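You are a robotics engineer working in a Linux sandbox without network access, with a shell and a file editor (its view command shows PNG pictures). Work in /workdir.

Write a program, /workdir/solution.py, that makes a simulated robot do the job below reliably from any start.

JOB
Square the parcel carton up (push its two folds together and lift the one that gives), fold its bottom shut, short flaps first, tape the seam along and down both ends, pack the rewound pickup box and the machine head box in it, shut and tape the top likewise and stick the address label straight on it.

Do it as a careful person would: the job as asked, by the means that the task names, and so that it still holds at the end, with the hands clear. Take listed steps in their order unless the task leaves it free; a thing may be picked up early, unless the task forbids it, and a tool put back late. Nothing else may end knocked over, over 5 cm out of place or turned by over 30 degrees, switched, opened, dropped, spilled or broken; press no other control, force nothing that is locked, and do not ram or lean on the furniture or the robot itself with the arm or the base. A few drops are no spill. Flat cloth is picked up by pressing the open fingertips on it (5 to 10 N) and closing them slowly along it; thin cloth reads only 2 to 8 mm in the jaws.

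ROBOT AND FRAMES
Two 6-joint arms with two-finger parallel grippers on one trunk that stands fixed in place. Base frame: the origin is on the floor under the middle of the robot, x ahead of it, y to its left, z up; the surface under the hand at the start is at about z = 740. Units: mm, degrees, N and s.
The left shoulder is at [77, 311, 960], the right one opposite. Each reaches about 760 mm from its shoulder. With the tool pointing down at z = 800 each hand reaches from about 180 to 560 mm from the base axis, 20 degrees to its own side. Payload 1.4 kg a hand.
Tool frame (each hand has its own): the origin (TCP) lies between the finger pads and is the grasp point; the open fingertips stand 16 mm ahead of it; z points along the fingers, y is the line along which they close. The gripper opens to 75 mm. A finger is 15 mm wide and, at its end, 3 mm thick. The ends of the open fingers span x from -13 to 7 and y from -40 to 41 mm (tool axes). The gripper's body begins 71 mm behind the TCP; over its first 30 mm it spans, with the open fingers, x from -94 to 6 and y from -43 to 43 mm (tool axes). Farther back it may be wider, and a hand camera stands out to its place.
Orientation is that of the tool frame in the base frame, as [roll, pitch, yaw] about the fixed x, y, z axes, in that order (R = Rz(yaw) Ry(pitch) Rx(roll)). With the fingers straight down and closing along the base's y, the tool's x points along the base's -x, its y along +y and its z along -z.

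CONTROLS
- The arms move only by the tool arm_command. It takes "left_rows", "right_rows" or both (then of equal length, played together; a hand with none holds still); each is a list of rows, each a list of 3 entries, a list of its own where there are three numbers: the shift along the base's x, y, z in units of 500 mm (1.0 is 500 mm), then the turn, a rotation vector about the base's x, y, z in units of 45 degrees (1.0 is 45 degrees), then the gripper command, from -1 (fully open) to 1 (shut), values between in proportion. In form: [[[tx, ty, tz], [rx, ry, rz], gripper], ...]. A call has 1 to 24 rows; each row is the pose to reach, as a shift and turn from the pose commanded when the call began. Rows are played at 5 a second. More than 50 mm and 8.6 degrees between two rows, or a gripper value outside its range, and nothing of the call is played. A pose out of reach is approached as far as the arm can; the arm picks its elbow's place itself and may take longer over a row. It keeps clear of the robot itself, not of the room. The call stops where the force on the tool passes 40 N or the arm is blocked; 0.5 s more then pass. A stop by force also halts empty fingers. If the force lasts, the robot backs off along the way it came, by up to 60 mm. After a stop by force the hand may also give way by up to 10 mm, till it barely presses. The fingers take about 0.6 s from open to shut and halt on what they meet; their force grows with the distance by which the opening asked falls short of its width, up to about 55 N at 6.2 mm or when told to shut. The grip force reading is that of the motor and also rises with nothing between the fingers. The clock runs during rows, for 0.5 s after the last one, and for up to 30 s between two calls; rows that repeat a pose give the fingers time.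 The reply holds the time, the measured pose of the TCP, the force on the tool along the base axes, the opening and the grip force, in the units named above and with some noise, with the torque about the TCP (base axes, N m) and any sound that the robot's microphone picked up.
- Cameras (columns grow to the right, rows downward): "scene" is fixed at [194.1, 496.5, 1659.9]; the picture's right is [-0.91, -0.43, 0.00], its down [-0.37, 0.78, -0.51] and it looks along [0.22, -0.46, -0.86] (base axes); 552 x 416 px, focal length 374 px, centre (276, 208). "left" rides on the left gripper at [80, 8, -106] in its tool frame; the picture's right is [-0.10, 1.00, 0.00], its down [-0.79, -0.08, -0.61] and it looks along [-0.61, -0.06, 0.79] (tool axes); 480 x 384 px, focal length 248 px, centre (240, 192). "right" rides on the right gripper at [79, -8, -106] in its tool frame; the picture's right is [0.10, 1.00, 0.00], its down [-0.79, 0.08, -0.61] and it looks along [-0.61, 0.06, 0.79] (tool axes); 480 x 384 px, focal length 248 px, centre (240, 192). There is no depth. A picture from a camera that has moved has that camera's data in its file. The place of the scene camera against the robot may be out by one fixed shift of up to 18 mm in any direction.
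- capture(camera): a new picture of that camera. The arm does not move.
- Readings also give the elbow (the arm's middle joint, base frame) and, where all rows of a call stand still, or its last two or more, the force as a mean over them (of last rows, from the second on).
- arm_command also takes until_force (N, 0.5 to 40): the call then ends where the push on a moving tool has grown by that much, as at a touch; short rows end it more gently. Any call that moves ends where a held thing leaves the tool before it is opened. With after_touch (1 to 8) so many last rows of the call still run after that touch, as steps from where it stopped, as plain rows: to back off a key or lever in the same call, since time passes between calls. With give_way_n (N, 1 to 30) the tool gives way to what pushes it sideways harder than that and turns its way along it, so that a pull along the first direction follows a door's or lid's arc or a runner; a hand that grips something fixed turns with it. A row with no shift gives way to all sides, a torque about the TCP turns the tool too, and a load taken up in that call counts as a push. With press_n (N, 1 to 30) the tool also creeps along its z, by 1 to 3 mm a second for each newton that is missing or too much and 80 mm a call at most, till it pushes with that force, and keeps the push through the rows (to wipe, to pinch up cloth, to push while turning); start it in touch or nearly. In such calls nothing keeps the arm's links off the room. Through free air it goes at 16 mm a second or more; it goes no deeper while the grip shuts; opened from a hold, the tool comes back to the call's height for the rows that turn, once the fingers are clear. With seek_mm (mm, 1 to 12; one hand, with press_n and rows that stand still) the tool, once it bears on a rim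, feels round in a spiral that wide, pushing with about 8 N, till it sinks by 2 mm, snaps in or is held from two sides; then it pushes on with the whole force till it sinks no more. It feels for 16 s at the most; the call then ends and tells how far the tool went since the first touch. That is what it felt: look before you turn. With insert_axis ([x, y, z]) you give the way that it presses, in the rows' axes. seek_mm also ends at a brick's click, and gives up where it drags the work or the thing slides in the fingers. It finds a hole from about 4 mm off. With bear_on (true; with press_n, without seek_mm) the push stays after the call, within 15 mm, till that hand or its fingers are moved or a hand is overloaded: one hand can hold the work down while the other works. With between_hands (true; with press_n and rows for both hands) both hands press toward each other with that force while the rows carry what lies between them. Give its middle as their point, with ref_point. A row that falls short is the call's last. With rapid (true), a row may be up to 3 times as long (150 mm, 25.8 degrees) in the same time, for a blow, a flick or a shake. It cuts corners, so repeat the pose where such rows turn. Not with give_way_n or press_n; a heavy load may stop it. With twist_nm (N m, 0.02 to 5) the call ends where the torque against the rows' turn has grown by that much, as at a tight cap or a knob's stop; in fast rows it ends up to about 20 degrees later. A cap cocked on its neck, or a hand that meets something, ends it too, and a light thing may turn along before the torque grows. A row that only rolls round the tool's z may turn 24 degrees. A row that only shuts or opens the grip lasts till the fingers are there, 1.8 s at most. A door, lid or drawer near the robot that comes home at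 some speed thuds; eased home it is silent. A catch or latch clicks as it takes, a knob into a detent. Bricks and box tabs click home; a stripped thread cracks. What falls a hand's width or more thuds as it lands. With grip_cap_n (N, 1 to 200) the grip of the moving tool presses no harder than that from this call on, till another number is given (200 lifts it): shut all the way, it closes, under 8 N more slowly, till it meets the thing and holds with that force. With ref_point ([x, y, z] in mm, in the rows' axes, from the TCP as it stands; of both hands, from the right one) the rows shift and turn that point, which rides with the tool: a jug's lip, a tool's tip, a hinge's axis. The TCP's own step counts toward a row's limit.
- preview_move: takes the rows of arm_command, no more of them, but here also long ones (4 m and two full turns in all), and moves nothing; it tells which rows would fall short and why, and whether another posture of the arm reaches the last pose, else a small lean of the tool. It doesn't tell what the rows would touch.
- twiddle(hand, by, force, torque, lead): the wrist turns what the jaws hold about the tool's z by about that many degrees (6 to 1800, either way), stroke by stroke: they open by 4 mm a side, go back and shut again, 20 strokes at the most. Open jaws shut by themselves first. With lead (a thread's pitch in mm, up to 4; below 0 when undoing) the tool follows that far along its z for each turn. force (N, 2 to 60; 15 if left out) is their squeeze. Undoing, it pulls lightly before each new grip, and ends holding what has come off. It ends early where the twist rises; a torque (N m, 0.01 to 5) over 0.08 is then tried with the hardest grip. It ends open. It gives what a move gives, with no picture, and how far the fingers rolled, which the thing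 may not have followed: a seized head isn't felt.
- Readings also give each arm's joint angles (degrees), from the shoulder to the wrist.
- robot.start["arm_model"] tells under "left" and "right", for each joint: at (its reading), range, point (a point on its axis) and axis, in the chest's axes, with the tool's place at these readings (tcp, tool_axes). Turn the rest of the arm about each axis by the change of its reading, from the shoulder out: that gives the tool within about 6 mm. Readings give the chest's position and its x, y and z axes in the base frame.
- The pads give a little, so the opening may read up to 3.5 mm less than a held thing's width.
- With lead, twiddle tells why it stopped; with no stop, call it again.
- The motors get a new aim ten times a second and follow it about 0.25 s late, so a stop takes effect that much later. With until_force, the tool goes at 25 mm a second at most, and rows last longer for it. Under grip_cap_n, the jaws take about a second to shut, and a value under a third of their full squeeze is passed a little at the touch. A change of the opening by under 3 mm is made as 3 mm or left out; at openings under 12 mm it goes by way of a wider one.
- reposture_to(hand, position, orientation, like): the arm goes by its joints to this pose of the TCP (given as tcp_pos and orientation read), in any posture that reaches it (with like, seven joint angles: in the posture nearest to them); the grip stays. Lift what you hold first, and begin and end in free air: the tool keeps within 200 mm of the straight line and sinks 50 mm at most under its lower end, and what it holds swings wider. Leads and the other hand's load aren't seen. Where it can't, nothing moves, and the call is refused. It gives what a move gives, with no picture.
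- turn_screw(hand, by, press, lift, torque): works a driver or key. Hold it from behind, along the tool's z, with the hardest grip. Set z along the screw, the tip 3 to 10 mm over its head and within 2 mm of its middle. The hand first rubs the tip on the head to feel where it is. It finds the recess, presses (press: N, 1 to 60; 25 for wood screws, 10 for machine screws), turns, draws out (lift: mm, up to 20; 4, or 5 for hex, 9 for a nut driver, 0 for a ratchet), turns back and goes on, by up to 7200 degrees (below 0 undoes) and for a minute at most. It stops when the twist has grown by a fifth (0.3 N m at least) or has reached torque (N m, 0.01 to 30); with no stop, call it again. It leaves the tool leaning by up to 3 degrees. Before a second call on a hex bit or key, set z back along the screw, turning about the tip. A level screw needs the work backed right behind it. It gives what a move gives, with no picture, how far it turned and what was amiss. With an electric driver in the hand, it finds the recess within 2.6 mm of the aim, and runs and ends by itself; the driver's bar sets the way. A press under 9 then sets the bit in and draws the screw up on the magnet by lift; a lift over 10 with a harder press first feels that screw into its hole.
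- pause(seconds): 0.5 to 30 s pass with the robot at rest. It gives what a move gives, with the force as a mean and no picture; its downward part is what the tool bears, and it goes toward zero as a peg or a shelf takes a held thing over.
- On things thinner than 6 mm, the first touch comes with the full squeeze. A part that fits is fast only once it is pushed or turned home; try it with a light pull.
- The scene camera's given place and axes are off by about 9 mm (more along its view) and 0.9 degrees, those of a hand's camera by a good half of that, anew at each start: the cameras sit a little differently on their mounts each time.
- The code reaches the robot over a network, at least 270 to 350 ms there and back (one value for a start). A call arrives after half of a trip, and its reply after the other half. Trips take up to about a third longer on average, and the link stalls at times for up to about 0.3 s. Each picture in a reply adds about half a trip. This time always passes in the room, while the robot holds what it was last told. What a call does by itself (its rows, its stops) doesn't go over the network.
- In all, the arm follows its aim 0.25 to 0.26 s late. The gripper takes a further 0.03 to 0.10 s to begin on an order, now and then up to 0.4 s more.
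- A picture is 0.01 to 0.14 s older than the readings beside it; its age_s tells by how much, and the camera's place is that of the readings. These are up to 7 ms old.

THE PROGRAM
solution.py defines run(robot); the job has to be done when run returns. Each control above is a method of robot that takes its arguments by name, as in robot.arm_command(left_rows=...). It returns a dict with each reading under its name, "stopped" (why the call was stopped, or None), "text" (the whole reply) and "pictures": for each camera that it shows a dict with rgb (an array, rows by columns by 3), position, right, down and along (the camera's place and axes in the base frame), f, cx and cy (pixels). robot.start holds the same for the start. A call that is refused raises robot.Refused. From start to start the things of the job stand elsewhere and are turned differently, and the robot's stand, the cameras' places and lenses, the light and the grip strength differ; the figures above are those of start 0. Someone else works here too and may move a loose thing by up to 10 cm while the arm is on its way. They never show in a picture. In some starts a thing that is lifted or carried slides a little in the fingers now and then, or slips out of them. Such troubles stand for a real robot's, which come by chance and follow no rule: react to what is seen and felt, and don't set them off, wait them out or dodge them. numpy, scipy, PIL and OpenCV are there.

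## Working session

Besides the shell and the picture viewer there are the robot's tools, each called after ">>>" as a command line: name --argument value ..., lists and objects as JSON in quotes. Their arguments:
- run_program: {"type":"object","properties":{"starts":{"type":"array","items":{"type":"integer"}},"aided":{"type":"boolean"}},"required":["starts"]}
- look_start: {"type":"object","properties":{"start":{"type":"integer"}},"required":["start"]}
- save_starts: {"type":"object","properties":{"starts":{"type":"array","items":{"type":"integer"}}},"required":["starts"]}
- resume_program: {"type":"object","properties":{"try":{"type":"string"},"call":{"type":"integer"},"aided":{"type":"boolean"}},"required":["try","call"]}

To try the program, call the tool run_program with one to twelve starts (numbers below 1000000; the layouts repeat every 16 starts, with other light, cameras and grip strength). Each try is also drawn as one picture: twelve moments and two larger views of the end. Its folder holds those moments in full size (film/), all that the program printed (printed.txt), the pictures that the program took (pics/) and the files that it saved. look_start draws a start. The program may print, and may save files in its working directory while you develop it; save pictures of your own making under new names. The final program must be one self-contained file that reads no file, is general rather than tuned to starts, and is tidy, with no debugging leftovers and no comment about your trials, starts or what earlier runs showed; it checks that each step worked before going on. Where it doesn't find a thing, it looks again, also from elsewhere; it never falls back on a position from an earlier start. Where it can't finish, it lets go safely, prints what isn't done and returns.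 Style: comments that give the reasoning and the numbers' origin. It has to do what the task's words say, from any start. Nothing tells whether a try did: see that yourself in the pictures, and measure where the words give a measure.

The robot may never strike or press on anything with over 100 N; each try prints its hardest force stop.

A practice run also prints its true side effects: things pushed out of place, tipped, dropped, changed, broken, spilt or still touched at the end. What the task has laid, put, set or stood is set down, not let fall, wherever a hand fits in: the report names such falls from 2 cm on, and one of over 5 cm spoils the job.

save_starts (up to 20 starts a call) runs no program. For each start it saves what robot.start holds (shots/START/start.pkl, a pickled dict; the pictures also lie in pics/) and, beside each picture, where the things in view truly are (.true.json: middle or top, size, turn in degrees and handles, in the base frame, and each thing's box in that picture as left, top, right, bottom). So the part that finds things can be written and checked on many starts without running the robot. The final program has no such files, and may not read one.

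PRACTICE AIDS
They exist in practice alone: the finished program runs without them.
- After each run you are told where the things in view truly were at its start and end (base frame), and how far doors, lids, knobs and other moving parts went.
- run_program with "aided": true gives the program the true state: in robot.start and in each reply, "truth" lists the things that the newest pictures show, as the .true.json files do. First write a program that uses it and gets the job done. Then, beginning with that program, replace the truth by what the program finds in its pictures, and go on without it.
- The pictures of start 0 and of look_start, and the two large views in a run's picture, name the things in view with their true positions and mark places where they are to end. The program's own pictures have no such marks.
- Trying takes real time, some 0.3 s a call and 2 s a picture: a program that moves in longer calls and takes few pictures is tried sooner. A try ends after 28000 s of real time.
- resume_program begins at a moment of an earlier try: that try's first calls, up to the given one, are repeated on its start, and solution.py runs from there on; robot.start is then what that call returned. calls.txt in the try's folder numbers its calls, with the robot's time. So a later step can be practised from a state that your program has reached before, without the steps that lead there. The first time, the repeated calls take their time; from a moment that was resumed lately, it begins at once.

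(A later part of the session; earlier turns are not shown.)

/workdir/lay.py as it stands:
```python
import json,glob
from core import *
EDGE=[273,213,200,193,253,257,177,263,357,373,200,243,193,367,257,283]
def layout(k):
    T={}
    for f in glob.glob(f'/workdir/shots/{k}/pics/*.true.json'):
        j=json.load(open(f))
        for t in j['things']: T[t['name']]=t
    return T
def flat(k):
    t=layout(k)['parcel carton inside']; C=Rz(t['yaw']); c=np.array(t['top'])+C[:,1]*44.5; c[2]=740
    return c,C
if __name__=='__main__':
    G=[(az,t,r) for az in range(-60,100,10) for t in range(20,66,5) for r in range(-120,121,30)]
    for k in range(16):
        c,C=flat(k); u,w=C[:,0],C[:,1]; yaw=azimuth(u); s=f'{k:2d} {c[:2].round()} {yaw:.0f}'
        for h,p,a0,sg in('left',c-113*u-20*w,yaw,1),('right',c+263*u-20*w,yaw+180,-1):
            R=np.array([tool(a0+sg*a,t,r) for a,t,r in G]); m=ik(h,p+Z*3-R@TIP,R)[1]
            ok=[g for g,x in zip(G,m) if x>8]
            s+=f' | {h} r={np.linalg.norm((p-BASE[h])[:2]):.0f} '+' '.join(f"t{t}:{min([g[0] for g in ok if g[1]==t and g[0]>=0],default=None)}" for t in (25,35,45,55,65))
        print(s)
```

```bash
cd /workdir; cat aided.py; cat show.sh st.sh dry.sh
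```

```text
"""dev: the job with the truth in place of the eyes; logs, checkpoints, recorded pictures"""
import os, pickle, glob, time, json, traceback, re
from job import *
import lay
np.set_printoptions(precision=0, suppress=True, linewidth=220)
def I(v): return '['+' '.join(f'{x:.0f}' for x in v)+']'
KNOWN='/workdir/known'
class Log:
    quick=False; said={}; n=0; clock=0; quiet=(); cams=('scene',); step=''
    def call(s,name,**k):
        s.n+=1; r=super().call(name,**k); s.clock=r.get('time',s.clock)
        for t in r.get('truth') or []: s.truth[t['name']]=t; s.seen[t['name']]=s.n
        if name=='arm_command':
            x=[l for l in r['text'].split('\n') if not l.startswith(('left_','right_','chest','time','left joints','right joints'))]
            if len(x)==1 and set(re.findall(r'\w+',x[0]))=={'heard','rip'}: s.rip=True
            elif x or r['stopped']: s.say(f'  #{s.n} !',r['stopped'] or '',' '.join(x)[:200])
        return r
    def say(s,*a):
        with open('log.txt','a') as f: print(*a,file=f)
    def record(s,cam,tag):
        r=s.call('capture',camera=cam); pic=r['pictures'][cam]
        d=dict(pic=pic,cam=cam,tag=tag,step=s.step,n=s.n,pose={h:s.pose(h) for h in HANDS},opening={h:s.opening(h) for h in HANDS},truth=r.get('truth'),
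               state={k:v for k,v in s.__dict__.items() if k in('carton','flaps','shear','gun','hold','goods','label','flat','spot','carries','things','seam')})
        os.makedirs('rec',exist_ok=True); pickle.dump(d,open(f'rec/{s.n:04d}.pkl','wb')); return pic
    def brief(s):
        T=s.truth; t=T.get('parcel carton',{})
        a=' '.join(f"{n[14]}{n.split()[3][0].upper()}={x['now']:.0f}" for n,x in sorted(T.items()) if n.startswith('parcel carton ') and 'now' in x and not n.endswith(('back wall','right wall')) and abs(x['now'])>2.5)
        i=T.get('parcel carton inside',{})
        a+=' RIP'*s.__dict__.pop('rip',False)
        return f"{a} in{I(i.get('top',[]))} y{i.get('yaw',0):.0f} t{t.get('tilt',0):.0f}"
    def note(s,tag,*more):
        for c in s.extra.get(tag.split()[0],s.cams): s.record(c,tag)
        s.say(f"#{s.n} t{s.reply['time']:.0f} {tag}",*[I(m) if isinstance(m,np.ndarray) else m for m in more],*[f"{h[0]}:e{I(s.error(h)[0])}F{I(s.exerted(h))}o{s.opening(h):.0f}" for h in HANDS if s.want[h] is not s.said.get(h) and tag!='roll'],'|',s.brief()); s.said=dict(s.want)
        end='bottom' if s.step[-1]=='1' else 'top'; F=[t['now'] for n,t in s.truth.items() if n.endswith(end+' flap') and s.seen.get(n,0)>s.n-3] if s.step[:4]=='shut' else []
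        if tag=='shut' and min(F+[90])<75 or tag=='flattened' and max(F+[0])<60: raise Trouble('flaps')
    def planned(s,hand,path,option,score):
        s.say('   plan',hand,path.__name__,tuple(x if isinstance(x,str) else int(x) for x in option),round(score)); super().planned(hand,path,option,score)
    extra={'closing':(),'landing':(),'roll':(),'over':('scene','left','right'),'peeled':('scene','left','right'),'laid':('scene','left','right'),'gun':('scene','right'),'shut':('scene','left')}
    def save(s):
        d=dict(s.__dict__); d.pop('robot'); d['reply']={k:v for k,v in s.reply.items() if k!='pictures'}
        pickle.dump(d,open(f"ck_{s.step.replace(' ','_')}_{s.n}_t{s.clock:.2f}.pkl",'wb'))
class Aided(Log,Job):
    def __init__(s,robot):
        s.truth={}; s.seen={}; s.k=int(os.getcwd().split('start')[-1])%16
        if os.path.exists(f'{KNOWN}/{s.k}.json'): s.truth.update(json.load(open(f'{KNOWN}/{s.k}.json')))
        for t in robot.start.get('truth') or []: s.truth[t['name']]=t
        super().__init__(robot)
    def glance(s,hand,target,tag,dist=340):
        o,K=V(80,8*(1 if hand=='left' else -1),-106),frame(V(-.61,-.06*(1 if hand=='left' else -1),.79),V(-.1*(1 if hand=='left' else -1),1,0))@exp(X*14)
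        az=azimuth(target-BASE[hand])
        def viewing(el,d,roll):
            v=heading(az)*cos(el)-Z*sin(el); R=frame(v,heading(az-90))@Rz(roll)@K.T
            return [Way(target-v*d-R@o,R,75)]
        op=s.plan(hand,viewing,grid((80,70,60,50,40),(dist,dist-40),range(0,360,15)),s.room()+s.arm(OTHER[hand]),cost=lambda el,d,roll:(80-el)/5+(dist-d)/20)
        s.go(hand,viewing(*op)[0]); s.record(hand,tag)
    def peek(s,hand,target,az,tag):
        o,K=V(80,8*(1 if hand=='left' else -1),-106),frame(V(-.61,-.06*(1 if hand=='left' else -1),.79),V(-.1*(1 if hand=='left' else -1),1,0))@exp(X*14)
        def viewing(el,d,roll,da):
            v=heading(az+da)*cos(el)-Z*sin(el); R=frame(v,heading(az+da-90))@Rz(roll)@K.T
            return [Way(target-v*d-R@o,R,75)]
        op=s.plan(hand,viewing,grid((10,20,30,40,50,60),(180,220,260),range(0,360,30),range(-60,61,20)),s.room()+s.arm(OTHER[hand]),cost=lambda el,d,roll,da:el/10+abs(da)/10)
        s.go(hand,viewing(*op)[0]); s.record(hand,tag)
    def ends(s):
        c=s.carton; az=azimuth(c.R[:,0]); s.peek('left',c.top(113,0,-25),az+180,'left end'); s.peek('right',c.top(-113,0,-25),az,'right end')
    def survey(s):
        pts=[V(x,y,760) for x in(300,450,600) for y in range(-550,400,100)]
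        for h in HANDS: s.park(h,*pts)
        s.record('scene','survey'); s.edge=lay.EDGE[s.k]; s.read('carton'); m=s.flat.p+s.flat.R[:,0]*75
        g=s.truth.get('red tape gun')
        if not s.quick or not g or 'address label' not in s.truth:
            s.glance('right',np.array(g['centre'],float) if g else V(m[0],m[1]-350,769),'gun'); s.glance('right',m,'flat',380)
            s.glance('left',(np.array(s.truth['rewound pickup box']['centre'])+s.truth['address label']['centre'])/2,'board')
        for n in('gun','label',*GOODS): s.read(n)
        T=s.truth; B=lambda t:[Box(np.array(t['centre'],float),Rz(t['yaw']),t['size'])]
        s.things['feeder']=[Box(s.label.p+s.label.R[:,0]*26-Z*38,s.label.R,(118,120,75))]
        s.things['board']=B(T['olive work board']) if 'olive work board' in T else [Box(V(*(s.things['feeder'][0].c*.42+sum(g.p for g in s.goods.values())*.29)[:2],746),s.label.R,(320,200,12))]
        t=T.get('carton leaflet',{'centre':[s.edge+525,s.flat.p[1]-90],'yaw':-90}); n=heading(t['yaw']+90)
        s.things['leaflet']=[Box(V(*t['centre'][:2],872)-n*28,frame(unit(n*96+Z*265),heading(t['yaw'])),(420,44,282))]
        s.things['cloth']=[Box(V(T['red tape gun']['centre'][0]+10,T['red tape gun']['centre'][1]-250,760),np.eye(3),(170,170,40))]
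        for h,P in (('right',[(470,-300,820),(340,-230,900),(450,-40,820)]),('left',[(370,-90,820),(520,40,900),(420,230,890)])):
            if s.quick: break
            for p in P: s.show_fingers(h,V(*p)); s.record('scene','fingers '+h); s.record(h,'fingers '+h)
            s.park(h,*pts)
        os.makedirs(KNOWN,exist_ok=True)
        if not os.path.exists(f'{KNOWN}/{s.k}.json'): json.dump(T,open(f'{KNOWN}/{s.k}.json','w'))
    def read(s,name):
        T=s.truth
        if name=='carton':
            t=T['parcel carton inside']; top=np.array(t['top'],float)
            if not hasattr(s,'carton'):
                R=Rz(t['yaw']); s.flat=Pose(V(*(top+R[:,1]*44.5)[:2],TABLE),R); s.angle=sorted((s.seen.get(n,0),T[n]['now'] if 'back' not in n else 180-T[n]['now']) for n in T if n.endswith('wall') and 'now' in T[n])[-1][1]
                s.things['carton']=tube(s.flat,s.angle); return s.flat.p
            c=s.carton; az=azimuth(c.R[:,0]); R=Rz(wrap(t['yaw']-az,180))@c.R
            m=top+R[:,2]*44.5*(-1 if c.foot==ON_FLAPS else 1); m[2]=c.c[2]
            W=sorted((s.seen.get(n,0),T[n]['now'] if 'back' not in n else 180-T[n]['now']) for n in T if n.endswith('wall') and 'now' in T[n]); s.shear=W[-1][1]
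            m=m-R[:,0]*76.75*cos(s.shear); s.carton=Carton(m,R,c.foot,cos(s.shear)*(1 if c.foot==ON_FLAPS else -1)); return m
        if name=='gun':
            g=T['red tape gun']; G=Rz(g['yaw']); s.gun=Pose(V(*(np.array(g['centre'])+G@V(142,-51.5,0))[:2],769),G); s.things['gun']=gun_boxes(s.gun); return s.gun.p
        if name=='label':
            t=T['address label']; s.label=Pose(np.array(t['centre'],float),Rz(t['yaw']+90)); return s.label.p
        t=T[name]; old=s.goods.get(name); yaw=t['yaw'] if old is None else azimuth(old.R[:,0])+wrap(t['yaw']-azimuth(old.R[:,0]),180)
        s.goods[name]=Pose(V(*t['centre'][:2],t['foot_top_z'][1]),Rz(yaw)); s.things[name]=[box_of(name,s.goods[name])]; return s.goods[name].p
    def confirm(s,name):
        was=(s.carton.c if hasattr(s,'carton') else s.flat.p) if name=='carton' else s.gun.p if name=='gun' else s.label.p if name=='label' else s.goods[name].p
        for c in 'scene','left','right': s.record(c,'confirm '+name)
        d=s.read(name)-was
        if np.linalg.norm(d)>4: s.say('   confirm',name,'moved',I(d))
        if np.linalg.norm(d)>25: raise Moved(name)
    def true_roller(s):
        g=s.truth['red tape gun']; c=np.array(g['centre'],float); d=np.array(g['handles'][0])-c; G=s.held_gun().R
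        a=unit(G@V(-89,-17,0)); G=exp(np.degrees(cross(a,unit(d))))@G
        return c+G@V(142,-51.5,0)
    def roller_offset(s,full=True):
        for c in ('left','scene','right') if full else ('scene',): s.record(c,'align' if full else 'rolling')
        s.read('carton'); return (s.true_roller()-s.carton.top(0,0))@s.carton.R
    def find_flat(s):
        for h in HANDS: s.park(h,*[s.flat.p+s.flat.R@V(x,y,0) for x in(-113,75,263) for y in(-126,126)])
        s.record('scene','flat'); was=s.flat
        if s.seen.get('parcel carton inside')!=s.n: s.glance('right',s.flat.p+Z*60,'find',380)
        s.read('carton'); s.say('   flat',I(s.flat.p),'off',I(s.flat.p-was.p),round(azimuth(s.flat.R[:,0])),'angle',round(s.angle))
    def find_carton(s,*hands):
        for h in hands or HANDS: s.park(h,s.carton.c,*[s.carton.at(x,y,50) for x in(-100,100) for y in(-70,70)])
        s.record('scene','find'); was=s.carton
        if s.seen.get('parcel carton inside')!=s.n: s.glance(hands[0] if hands else 'right',s.carton.c,'find',380)
        s.read('carton'); s.things['carton']=grown([s.carton.block(CARD if s.step in('find3','find3b','find7','tape1','tape2') else FLAP)],5)
        s.say('   found',I(s.carton.c),'az',round(azimuth(s.carton.R[:,0])),'off',I(s.carton.c-was.c),'shear',s.shear,s.brief())
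        if s.shear<40: raise Trouble('flat')
def main(robot,cls=Aided,until=None,**attrs):
    b=cls(robot) if robot.start.get('time',1)<.01 else cls.__new__(cls); first=None; t0=time.time()
    if robot.start.get('time',1)>=.01:
        k=os.getcwd().split('_')[-1]; T=robot.start['time']; f=min(sorted(glob.glob(f"/workdir/runs/*_{k}/ck_*.pkl"),key=os.path.getmtime)[::-1],key=lambda f:round(abs(float(f.split('_t')[-1][:-4])-T),2))
        Carton.__new__.__defaults__=(0.,); b.__dict__.update(pickle.load(open(f,'rb'))); b.robot=robot; b.__dict__.setdefault('sounds',[]); first=b.step; b.say('resumed',f)
    b.__dict__.update(attrs)
    try:
        for name,step in b.steps():
            if first and name!=first: continue
            first=None; b.step=name; b.save(); b.say(f"== {name} call {b.n} t{b.reply['time']:.0f} real {time.time()-t0:.0f}")
            if name==until: break
            for _ in range(3):
                try: step(); break
                except Moved as e: b.say('   MOVED',e)
    except Exception:
        b.say(traceback.format_exc()[-700:]); print('failed in',b.step)
    return b
#!/bin/bash
# show.sh run [from-step] : log without plans of parking
for d in /workdir/runs/$1*; do echo "#### $d"; if [ -n "$2" ]; then sed -n "/== $2/,\$p" $d/log.txt; else cat $d/log.txt; fi | grep -v -e 'parking' -e 'viewing' -e "heard: rip$" | cut -c1-${W:-190}; done
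#!/bin/bash
# st.sh run : one line per start
for d in $(ls -d /workdir/runs/$1* | sort -V); do echo "${d##*_} $(grep '^==' $d/log.txt | tail -1 | cut -c4-) | $(grep -E 'angle' $d/log.txt | sed 's/.*angle//' | tr -d '\n') | $(grep -c '!' $d/log.txt)! $(tail -2 $d/log.txt | tr '\n' ' ' | cut -c1-120)"; done
#!/bin/bash
# dry.sh layouts... (UNTIL=step)
echo "$@" | xargs -n1 -P2 python3 /workdir/dry.py
for k in "$@"; do echo -n "## $k: "; grep -v '^==' /tmp/dry/start$k/log.txt | grep -v -E '^ *(File|~|\^|try|self|raise|return|\(|Trace)' | tr '\n' ';' | sed -e 's/   plan //g' -e 's/, /,/g' -e 's/right /R /g' -e 's/left /L /g' -e 's/  UNREACHABLE [^;]*;/U;/g' | cut -c1-${W:-900}; echo; done
```

```bash
cd /workdir; ./st.sh 089; W=170 ./show.sh 089_start2 square | sed -n 1,110p
```

```text
start0 turn gun call 5 t7 real 8 |  | 1! job.Trouble: stopped in row 8 (right hand): the held thing left the tool; the commanded pose is now the measured one  
start1 shut1 call 193 t347 real 464 |  2 2 84 | 0! job.Trouble: the far flap does not fold  
start2 stand2 call 515 t894 real 1657 |  2 2 2 3 2 5 4 81 | 20! job.Trouble: the right hand has missed the flap  
start4 flare1 call 167 t311 real 430 |  2 2 2 88 | 0! job.Trouble: the left hand has missed the flap  
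start5 tape1 call 242 t437 real 710 |  2 2 85 | 1! job.Trouble: the seam is not taped  
start7 tape1 call 221 t416 real 649 |  86 | 1! job.Trouble: the seam is not taped  
start8 shut1 call 249 t463 real 652 |  2 2 2 2 2 86 | 0! job.Trouble: flaps  
start9 shut1 call 184 t325 real 427 |  2 2 2 85 | 0! job.Trouble: flaps  
start10 stand2 call 374 t716 real 1330 |  2 85 | 4! job.Trouble: the right hand finds no free way  
start12 stand1 call 105 t201 real 307 |  2 2 2 85 | 3! job.Trouble: the right hand finds no free way  
start13 shut1 call 162 t303 real 400 |  2 86 | 0! job.Trouble: flaps  
start14 shut1 call 216 t409 real 549 |  2 2 2 2 85 | 0! job.Trouble: the far flap does not fold  
#### /workdir/runs/089_start2
== square call 22 t32 real 48
   plan right pushing (8, 0) 46
   flat [408 -200 740] off [9 -2 0] -131 angle 2
   plan right pushing (16, 0) 24
   flat [371 -190 740] off [1 -4 0] -125 angle 2
   plan right pushing (8, 0) 24
   flat [343 -228 740] off [-7 -5 0] -121 angle 2
   plan left pushing (24, -6, -30) 21
   plan right pushing (32, 0, 0) 26
#69 t127 closing 741 738 l:e[-3 8 3]F[0 -2 -6]o0 r:e[-0 -5 0]F[1 1 -5]o17 |  in[305 -205 818] y-121 t0
  #76 !  right hand out of reach, approached as far as the arm can: row 3 (row 3: the arm would meet the robot's body; short by 4.0 mm and 0.0 degrees)
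  #79 !  right hand out of reach, approached as far as the arm can: row 2 (row 2: the arm would meet the robot's body; short by 5.0 mm and 0.0 degrees)
#81 t142 closing 382 -0.0 l:e[-0 -1 0]F[0 -0 -0]o0 r:e[-0 -0 -0]F[0 0 -0]o18 |  in[321 -181 818] y-122 t0
  #82 !  right hand out of reach, approached as far as the arm can: row 1 (row 1: the arm would meet the robot's body; short by 9.0 mm and 2.0 degrees)
#84 t146 closing 4 381 -0.1 l:e[1 1 0]F[-0 -0 -0]o0 r:e[-0 -0 0]F[0 0 -0]o18 |  in[321 -181 818] y-122 t0
  #85 !  right hand out of reach, approached as far as the arm can: row 1 (row 1: the arm would meet the robot's body; short by 9.0 mm and 2.0 degrees)
#87 t149 closing 8 376 -0.3 l:e[1 0 0]F[-0 -0 -0]o0 r:e[0 -0 0]F[0 0 -0]o18 |  in[320 -181 818] y-121 t0
  #88 !  right hand out of reach, approached as far as the arm can: row 1 (row 1: the arm would meet the robot's body; short by 8.0 mm and 2.0 degrees)
#90 t152 closing 13 377 -0.0 l:e[1 1 -0]F[-0 -0 -0]o0 r:e[0 -0 0]F[0 0 -0]o18 |  in[319 -181 818] y-121 t0
  #91 !  right hand out of reach, approached as far as the arm can: row 1 (row 1: the arm would meet the robot's body; short by 7.0 mm and 2.0 degrees)
#93 t155 closing 17 376 -0.7 l:e[1 1 -0]F[-0 -0 -0]o0 r:e[-0 -0 -1]F[-0 -0 1]o18 |  in[317 -182 818] y-121 t0
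  #94 !  right hand out of reach, approached as far as the arm can: row 1 (row 1: the arm would meet the robot's body; short by 5.0 mm and 1.0 degrees)
#96 t158 closing 20 377 -0.8 l:e[1 1 0]F[-0 -0 -0]o0 r:e[-0 -1 -0]F[0 0 -0]o18 |  in[316 -182 818] y-120 t0
  #97 !  right hand out of reach, approached as far as the arm can: row 1 (row 1: the arm would meet the robot's body; short by 6.0 mm and 1.0 degrees)
#99 t162 closing lift 0 l:e[1 1 -0]F[-0 -0 -0]o0 r:e[-0 -0 -0]F[0 0 0]o18 |  in[315 -182 819] y-120 t0
#100 t165 closing lift 20 l:e[-10 -3 2]F[-9 -15 -4]o0 r:e[8 5 4]F[8 16 1]o19 | lW=20 in[300 -176 819] y-115 t1
#102 t170 opened l:e[-7 -1 -1]F[-1 -2 -4]o0 r:e[3 8 4]F[0 -0 0]o31 | lW=3 in[300 -180 818] y-114 t0
#104 t173 upright l:e[-7 -1 -1]F[-0 -2 -3]o0 r:e[-5 -5 -15]F[0 0 -1]o31 | lW=3 in[300 -180 818] y-114 t0
#108 t181 overbent l:e[0 -1 -3]F[0 0 1]o0 r:e[-15 -11 -21]F[0 0 -1]o31 | lW=3 in[300 -180 818] y-114 t0
   flat [341 -198 740] off [-8 21 0] -114 angle 3
   plan right pushing (32, 180) 20
   flat [367 -230 740] off [-2 -4 0] -125 angle 2
   plan left pushing (24, -18, -15) 24
   plan right pushing (32, 0, 0) 22
#137 t243 closing 742 739 l:e[-6 8 4]F[1 -3 -7]o0 r:e[-1 -4 1]F[1 1 -5]o17 |  in[331 -204 819] y-125 t0
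  #142 !  right hand out of reach, approached as far as the arm can: row 2 (row 2: the arm would meet the robot's body; short by 4.0 mm and 0.0 degrees)
  #145 !  right hand out of reach, approached as far as the arm can: row 2 (row 2: the arm would meet the robot's body; short by 5.0 mm and 0.0 degrees)
  #148 !  right hand out of reach, approached as far as the arm can: row 2 (row 2: the arm would meet the robot's body; short by 6.0 mm and 0.0 degrees)
  #151 !  right hand out of reach, approached as far as the arm can: row 2 (row 2: the arm would meet the robot's body; short by 6.0 mm and 0.0 degrees)
  #154 !  right hand out of reach, approached as far as the arm can: row 2 (row 2: the arm would meet the robot's body; short by 6.0 mm and 0.0 degrees)
  #157 !  right hand out of reach, approached as far as the arm can: row 2 (row 2: the arm would meet the robot's body; short by 6.0 mm and 0.0 degrees)
#159 t269 closing 397 -1.3 l:e[0 -1 1]F[0 0 -0]o0 r:e[-0 -0 0]F[0 0 -0]o18 |  in[337 -195 819] y-125 t0
#160 t271 closing 4 375 10.6 l:e[-3 -1 1]F[-2 -3 -4]o0 r:e[3 14 4]F[0 0 1]o18 | lW=5 in[346 -182 819] y-126 t0
#160 t271 closing trouble a fingertip has slipped over its fold | lW=5 in[346 -182 819] y-126 t0
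   flat [382 -208 740] off [15 21 0] -126 angle 5
   plan right pushing (8, 0) 25
   flat [352 -247 740] off [-9 -5 0] -122 angle 4
   plan left pushing (24, -12, -30) 27
   plan right pushing (32, 0, 0) 38
#193 t336 closing 741 734 l:e[-5 9 4]F[1 -3 -6]o0 r:e[-1 -6 -4]F[0 1 -2]o18 | lW=4 in[314 -223 818] y-122 t0
#201 t348 closing 377 -0.6 l:e[1 1 1]F[0 -0 -4]o0 r:e[-1 -7 -2]F[1 1 -0]o18 | lW=4 in[334 -196 818] y-122 t0
#202 t349 closing 4 373 1.9 l:e[-1 -1 1]F[-2 -3 -4]o0 r:e[2 -2 -0]F[2 4 -0]o18 | lW=4 in[334 -196 818] y-122 t0
  #203 !  right hand out of reach, approached as far as the arm can: row 2 (row 2: the arm would meet the robot's body; short by 9.0 mm and 2.0 degrees)
#205 t352 closing 8 375 2.2 l:e[4 4 0]F[-1 -1 -1]o0 r:e[-1 -2 -1]F[0 0 0]o18 | lW=5 in[335 -193 818] y-121 t0
  #206 !  right hand out of reach, approached as far as the arm can: row 4 (row 4: the arm would meet the robot's body; short by 12.0 mm and 3.0 degrees)
#208 t356 closing 13 376 2.3 l:e[3 3 -1]F[-0 -1 -0]o0 r:e[-0 -2 -1]F[-0 0 1]o18 | lW=5 in[336 -192 819] y-121 t0
  #209 !  right hand out of reach, approached as far as the arm can: row 3 (row 3: the arm would meet the robot's body; short by 7.0 mm and 2.0 degrees)
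#211 t360 closing 17 375 3.0 l:e[3 4 -0]F[-0 -1 -0]o0 r:e[0 -2 -1]F[0 0 1]o18 | lW=5 in[336 -191 818] y-121 t0
  #212 !  right hand out of reach, approached as far as the arm can: row 3 (row 3: the arm would meet the robot's body; short by 11.0 mm and 3.0 degrees)
#214 t363 closing 20 375 3.7 l:e[3 4 -1]F[-0 -1 -0]o0 r:e[0 -2 -1]F[-0 0 1]o18 | lW=5 in[337 -190 818] y-121 t0
  #215 !  right hand out of reach, approached as far as the arm can: row 2 (row 2: the arm would meet the robot's body; short by 5.0 mm and 1.0 degrees)
#217 t367 closing lift -0 l:e[2 2 -1]F[-0 -0 -0]o0 r:e[0 -1 -1]F[0 0 0]o18 | lW=5 in[337 -190 818] y-121 t0
#218 t370 closing lift 20 l:e[-6 -4 3]F[-9 -15 -4]o0 r:e[10 3 4]F[8 16 0]o20 | lW=20 in[337 -191 818] y-120 t0
#220 t375 opened l:e[-1 5 -0]F[-2 -5 -5]o0 r:e[2 -1 1]F[1 2 -0]o33 | lW=78 in[342 -176 840] y-122 t6
#222 t378 upright l:e[-0 6 -1]F[-1 -4 -5]o0 r:e[-4 3 0]F[2 2 -10]o32 | lW=100 in[337 -176 834] y-122 t7
#226 t386 overbent l:e[15 25 -16]F[-2 -7 1]o0 r:e[-7 -5 5]F[4 6 -16]o31 | bB=-5 lB=10 lW=135 in[336 -187 825] y-118 t4
   flat [377 -198 740] off [20 40 0] -117 angle 81
== stand1 call 232 t400 real 507
   plan right stand (0, 0, -1, 44, 8) 22
#241 t416 pinched l:e[1 -3 -1]F[-0 0 0]o74 r:e[3 -4 4]F[-2 1 -1]o3 | bB=-35 lW=70 in[337 -178 818] y-117 t4
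#243 t422 hanging r:e[12 7 20]F[1 -0 -5]o3 | bB=-7 fT=8 lW=86 in[287 -194 917] y-60 t51
#245 t427 landing r:e[16 14 19]F[-0 -2 -4]o3 | fT=11 lW=91 in[332 -170 922] y-60 t69
#246 t428 landing r:e[12 11 14]F[-0 -2 -3]o3 | fT=11 lW=92 in[336 -167 922] y-60 t70
#247 t430 landing r:e[11 10 13]F[-0 -2 -3]o3 | fT=10 lW=92 in[344 -162 923] y-60 t72
#248 t431 landing r:e[10 9 12]F[-0 -2 -3]o3 | bB=4 fT=9 lW=92 in[351 -157 923] y-60 t75
#249 t432 landing r:e[8 7 12]F[0 -1 -3]o3 | bB=6 fT=8 lW=92 in[359 -152 923] y-60 t77
#250 t434 landing r:e[7 6 10]F[0 -1 -2]o3 | bB=8 fT=7 lW=92 in[367 -147 922] y-60 t80
#251 t435 landing r:e[5 5 10]F[0 -1 -2]o3 | bB=10 fT=7 lW=92 in[375 -142 920] y-59 t83
#252 t437 landing r:e[4 4 10]F[1 -1 -3]o3 | bB=12 fT=5 lW=92 in[384 -137 918] y-59 t85
#253 t438 landing r:e[0 1 15]F[2 -0 -5]o3 | bB=12 bT=4 lW=85 in[380 -116 919] y-59 t86
#254 t440 landing r:e[-3 -2 15]F[3 -0 -5]o3 | bB=13 bT=4 lW=85 in[385 -112 922] y-59 t88
#255 t441 landing r:e[-4 -3 15]F[3 0 -5]o3 | bB=16 bT=5 lW=85 in[394 -106 926] y-59 t91
#256 t442 landing r:e[-5 -4 14]F[3 0 -5]o3 | bB=18 bT=6 lW=84 in[403 -99 930] y-59 t94
#257 t444 landing r:e[-6 -5 14]F[3 0 -4]o3 | bB=21 bT=7 lW=84 in[412 -92 932] y-59 t97
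#258 t445 landing r:e[-5 -6 13]F[3 0 -4]o3 | bB=25 bT=8 lW=84 in[423 -84 935] y-59 t101
#261 t449 dragged r:e[2 1 1]F[-0 -0 -0]o3 | bB=5 lW=83 in[343 -125 918] y-56 t88
== find2 call 263 t453 real 632
   found [353 -133 866] az 124 off [-7 -13 0] shear 83.5 bB=4 lW=84 in[348 -126 911] y-56 t90
== place1 call 269 t462 real 644
== flare1 call 269 t462 real 644
   plan left flaring (75, -30, 1) 21
#278 t476 flared l:e[-0 2 -2]F[-2 -2 -7]o3 r:e[-1 -0 0]F[0 0 -0]o75 | bB=-23 bT=-4 lW=82 in[348 -120 915] y-57 t93
   found [351 -129 866] az 122 off [-2 4 0] shear 82.2 bB=-4 lW=82 in[345 -120 911] y-58 t90
== left1 call 287 t489 real 691
   plan right folding (0, 0, 6, 0) 21
#295 t505 folding 80 l:e[-0 -1 0]F[0 0 -0]o75 r:e[-3 3 8]F[0 1 -5]o0 | bB=-4 lB=78 lW=87 in[344 -123 911] y-63 t90
#299 t513 folded left r:e[-1 2 3]F[-0 1 -6]o0 | bB=-4 lB=130 lW=87 in[344 -123 911] y-63 t90
== findl1 call 300 t516 real 740
   found [355 -142 866] az 117 off [4 -13 0] shear 87.4 bB=-4 lB=69 lW=87 in[353 -139 911] y-63 t90
== right1 call 305 t524 real 753
   plan right folding (0, 0, -6, 0) 21
#313 t541 folding 80 l:e[-0 -1 0]F[0 0 -0]o75 r:e[-0 -3 3]F[0 -0 -4]o0 | bB=-4 lB=79 lW=87 rB=77 in[353 -139 911] y-63 t90
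#317 t550 folded right r:e[6 -16 26]F[4 1 -17]o0 | bB=-4 bT=6 fT=-5 lB=70 lW=87 rB=63 in[353 -139 911] y-63 t90
== findr1 call 318 t553 real 807
   found [334 -91 866] az 116 off [-21 51 0] shear 86.8 bB=-4 lB=70 lW=87 rB=39 in[332 -87 911] y-64 t90
== placer1 call 324 t564 real 822
   plan right dragging ('near', 0, -1) 6
#334 t579 dragged l:e[-0 -0 0]F[0 0 -0]o75 r:e[-1 -3 2]F[-0 1 -2]o3 | bB=-4 lB=69 lW=88 rB=39 in[358 -124 912] y-58 t91
   found [358 -129 866] az 122 off [-2 -9 0] shear 87.6 bB=-4 lB=69 lW=88 rB=39 in[356 -126 911] y-58 t90
```

```bash
cd /workdir; for k in 8 14; do W=150 ./show.sh 089_start$k square | sed '/== stand1/q' | grep -E 'flat|trouble|plan (left|right) pushing \(.*,.*,|!|closing (7|lift)|opened'; done; W=190 ./show.sh 089_start12 square | grep -v closing | head -30
```

```text
   flat [513 -226 740] off [-3 10 0] -116 angle 2
   flat [433 -212 740] off [-6 6 0] -104 angle 2
   flat [356 -156 740] off [-121 43 0] -53 angle 2
   plan left pushing (24, 18, 15) 9
   plan right pushing (12, -6, -30) 24
#69 t126 closing 725 741 l:e[-6 13 -13]F[0 -1 -1]o0 r:e[1 1 3]F[0 0 -5]o18 |  in[320 -183 819] y-53 t0
#81 t144 closing trouble a fingertip has slipped over its fold |  in[317 -151 823] y-63 t2
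   flat [358 -129 740] off [2 27 0] -64 angle 2
   flat [465 -91 740] off [-0 29 0] -73 angle 2
   plan left pushing (24, 0, 0) 37
   plan right pushing (32, -18, -30) 22
#112 t206 closing 738 744 l:e[-7 8 0]F[1 -3 -6]o0 r:e[0 -0 6]F[0 1 -5]o17 |  in[422 -104 819] y-73 t0
#127 t229 closing lift 1 l:e[-0 -0 2]F[5 -17 -4]o0 r:e[-4 -1 -0]F[-4 17 1]o19 | lW=10 in[407 -73 819] y-73 t0
#128 t231 closing lift 4 l:e[-0 -0 2]F[5 -17 -4]o0 r:e[-4 0 7]F[-4 18 -2]o19 | lW=21 in[407 -73 819] y-73 t0
#129 t233 closing lift 15 l:e[0 -0 2]F[5 -17 -4]o0 r:e[-6 10 22]F[-3 18 -6]o23 | lW=36 in[408 -74 819] y-73 t0
#131 t238 opened l:e[-1 3 -0]F[1 -5 -5]o0 r:e[-4 7 1]F[-0 1 0]o32 | lW=92 in[409 -74 820] y-72 t1
   flat [441 -54 740] off [-20 27 0] -76 angle 86
   flat [397 -230 740] off [8 0 0] -102 angle 2
   flat [384 -263 740] off [-2 5 0] -101 angle 2
   plan left pushing (24, 0, -30) 23
   plan right pushing (28, 0, -15) 21
#58 t116 closing 747 744 l:e[-3 7 9]F[-0 -3 -7]o0 r:e[1 -1 6]F[0 1 -6]o18 |  in[340 -255 818] y-101 t0
#69 t133 closing trouble a fingertip has slipped over its fold |  in[354 -205 818] y-102 t0
   flat [397 -214 740] off [13 49 0] -102 angle 2
   flat [383 -248 740] off [-3 4 0] -101 angle 2
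   plan left pushing (24, 0, -15) 21
   plan right pushing (32, 0, -15) 23
#102 t198 closing 746 744 l:e[-2 7 8]F[-0 -3 -7]o0 r:e[1 -2 6]F[0 1 -6]o17 |  in[339 -240 818] y-101 t0
#118 t223 closing lift 1 l:e[0 -1 4]F[-4 -18 -4]o0 r:e[4 1 3]F[3 19 0]o19 | lW=11 in[350 -189 818] y-101 t0
#119 t225 closing lift 6 l:e[0 -1 4]F[-4 -18 -4]o0 r:e[4 4 13]F[3 21 -4]o19 | lW=24 in[350 -190 819] y-101 t0
#120 t227 closing lift 18 l:e[0 -1 4]F[-4 -18 -4]o0 r:e[4 16 29]F[3 21 -9]o23 | lW=40 in[350 -190 819] y-101 t0
#122 t232 opened l:e[-1 8 2]F[-1 -6 -6]o0 r:e[1 5 3]F[1 2 -1]o31 | lW=89 in[348 -189 822] y-101 t1
   flat [400 -193 740] off [15 45 0] -98 angle 85
#### /workdir/runs/089_start12
== square call 22 t33 real 51
   plan right pushing (24, 0) 22
   flat [379 -306 740] off [-4 8 0] -93 angle 2
   plan right pushing (8, 0) 33
   flat [339 -303 740] off [-0 1 0] -93 angle 2
   plan right pushing (16, 180) 28
   flat [364 -275 740] off [-16 8 0] -73 angle 2
   plan left pushing (24, 0, -15) 18
   plan right pushing (12, 0, -30) 22
#88 t163 opened l:e[3 5 4]F[1 -9 -9]o0 r:e[-5 5 1]F[-0 2 -0]o31 | lW=89 in[313 -252 820] y-78 t1
#90 t166 upright l:e[2 6 4]F[1 -9 -9]o0 r:e[-1 3 -4]F[-1 2 -8]o31 | lW=107 in[313 -252 820] y-78 t1
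#94 t174 overbent l:e[1 -2 -1]F[-0 2 2]o0 r:e[-4 -11 4]F[-0 4 -14]o31 | lT=4 lW=135 in[310 -255 819] y-81 t1
   flat [350 -240 740] off [-10 25 0] -84 angle 85
== stand1 call 105 t201 real 307
   plan right stand (0, -15, -1, 20, 0) 0
  #107 !  right hand out of reach, approached as far as the arm can: row 22 (row 22: the arm would meet the robot's body; short by 5.0 mm and 3.0 degrees)
  #109 !  right hand out of reach, approached as far as the arm can: row 1 (row 1: the arm would meet the robot's body; short by 4.0 mm and 3.0 degrees)
  #111 !  right hand out of reach, approached as far as the arm can: row 1 (row 1: the arm would meet the robot's body; short by 4.0 mm and 3.0 degrees)
Traceback (most recent call last):
  File "/workdir/aided.py", line 140, in main
    try: step(); break
         ~~~~^^
  File "/workdir/job.py", line 510, in stand_up
    self.go('right', stand(*option)[0])
    ~~~~~~~^^^^^^^^^^^^^^^^^^^^^^^^^^^^
  File "/workdir/job.py", line 246, in go
    raise Trouble(f'the {hand} hand finds no free way')
job.Trouble: the right hand finds no free way
```

```bash
cd /workdir; W=190 ./show.sh 089_start10 gun1 | head -50;  W=190 ./show.sh 089_start2 gun1 | head -50
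```

```text
#### /workdir/runs/089_start10
== gun1 call 321 t604 real 1097
#329 t623 gun put r:e[-1 -0 -5]F[-1 0 2]o60 | bB=90 fB=90 lB=90 lW=90 rB=90 in[360 -127 911] y-53 t90
== find3 call 329 t623 real 1149
   found [360 -127 866] az 127 off [0 0 0] shear 90.1 bB=90 fB=90 lB=90 lW=90 rB=90 in[360 -127 911] y-53 t90
== swing call 334 t630 real 1161
   plan right swinging (0, 30, 0) 43
== find3b call 339 t647 real 1191
   found [417 -90 866] az 104 off [8 17 0] shear 90.1 bB=90 fB=90 lB=90 lW=90 rB=90 in[417 -90 911] y-76 t90
== roll call 345 t658 real 1211
   plan left rolling (-10, -90) 66
   plan right rolling (-20, 90) 25
#355 t676 squeezed l:e[-0 -2 3]F[2 -7 0]o75 r:e[-2 3 1]F[-1 7 0]o75 | bB=90 fB=90 lB=90 lW=90 rB=90 in[418 -90 911] y-76 t90
#357 t680 lifted l:e[2 -4 10]F[1 -7 0]o75 r:e[-1 1 2]F[-2 7 1]o75 | bB=90 fB=90 lB=90 lW=90 rB=90 in[429 -85 907] y-74 t161
#359 t683 carried l:e[3 -3 9]F[1 -8 0]o75 r:e[2 0 -3]F[-2 6 3]o75 | bB=90 fB=90 lB=90 lW=90 rB=90 in[362 -118 905] y-76 t159
#363 t689 laid l:e[1 -2 8]F[2 -9 -1]o75 r:e[-4 3 8]F[-1 8 -2]o75 | bB=90 fB=90 lB=90 lW=90 rB=90 in[362 -118 905] y-76 t180
== find4 call 364 t693 real 1289
   found [319 -129 818] az 104 off [-97 -20 0] shear 90.1 bB=90 fB=90 lB=90 lW=90 rB=90 in[362 -118 905] y-76 t180
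== stand2 call 374 t716 real 1330
   plan right stand (-25, 45, 1, 32, 8) -1
  #379 !  right hand out of reach, approached as far as the arm can: row 5 (row 5: the arm would meet the robot's body; short by 5.0 mm and 6.0 degrees)
  #381 !  right hand out of reach, approached as far as the arm can: row 1 (row 1: the arm would meet the robot's body; short by 3.0 mm and 5.0 degrees)
  #383 !  right hand out of reach, approached as far as the arm can: row 1 (row 1: the arm would meet the robot's body; short by 4.0 mm and 5.0 degrees)
Traceback (most recent call last):
  File "/workdir/aided.py", line 140, in main
    try: step(); break
         ~~~~^^
  File "/workdir/job.py", line 510, in stand_up
    self.go('right', stand(*option)[0])
    ~~~~~~~^^^^^^^^^^^^^^^^^^^^^^^^^^^^
  File "/workdir/job.py", line 246, in go
    raise Trouble(f'the {hand} hand finds no free way')
job.Trouble: the right hand finds no free way

#### /workdir/runs/089_start2
== gun1 call 464 t795 real 1460
#472 t814 gun put r:e[-1 2 -4]F[-1 -0 1]o60 | bB=90 fB=90 lB=90 lW=90 rB=90 in[366 -134 911] y-58 t90
== find3 call 472 t814 real 1501
   found [366 -134 866] az 122 off [0 -1 0] shear 90.1 bB=90 fB=90 lB=90 lW=90 rB=90 in[366 -134 911] y-58 t90
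== swing call 478 t824 real 1514
   plan right swinging (0, 30, 0) 47
== find3b call 483 t839 real 1543
   found [351 -125 866] az 119 off [-56 -6 0] shear 90.1 bB=90 fB=90 lB=90 lW=90 rB=90 in[351 -125 911] y-61 t90
== roll call 488 t845 real 1558
   plan left rolling (-10, -90) 27
   plan right rolling (-50, 90) 12
#498 t862 squeezed l:e[3 -1 4]F[3 -7 -0]o75 r:e[-4 1 1]F[-3 6 -0]o75 | bB=90 fB=90 lB=90 lW=90 rB=90 in[350 -123 911] y-62 t90
#500 t866 lifted l:e[3 -3 5]F[3 -5 2]o75 r:e[-3 -1 -0]F[-3 7 1]o75 | bB=90 fB=90 lB=90 lW=90 rB=90 in[383 -108 944] y-62 t124
#502 t869 carried l:e[3 -4 8]F[1 -7 1]o75 r:e[-0 1 2]F[-1 8 1]o75 | bB=90 fB=90 lB=90 lW=90 rB=90 in[385 -114 945] y-78 t125
#506 t874 laid l:e[5 -4 13]F[1 -8 -1]o75 r:e[-4 1 5]F[0 9 -2]o75 | bB=90 bT=3 fB=90 lB=90 lW=90 rB=90 in[385 -114 945] y-78 t177
== find4 call 507 t878 real 1633
   found [341 -123 818] az 102 off [-74 -15 0] shear 90.1 bB=90 bT=3 fB=90 lB=90 lW=90 rB=90 in[385 -114 945] y-78 t177
== stand2 call 515 t894 real 1657
   plan right stand (-25, 45, 1, 44, 16) 6
Traceback (most recent call last):
  File "/workdir/aided.py", line 140, in main
    try: step(); break
         ~~~~^^
  File "/workdir/job.py", line 514, in stand_up
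    self.pinch('right')
    ~~~~~~~~~~^^^^^^^^^
  File "/workdir/job.py", line 541, in pinch
    raise Trouble(f'the {hand} hand has missed the flap')
job.Trouble: the right hand has missed the flap
```

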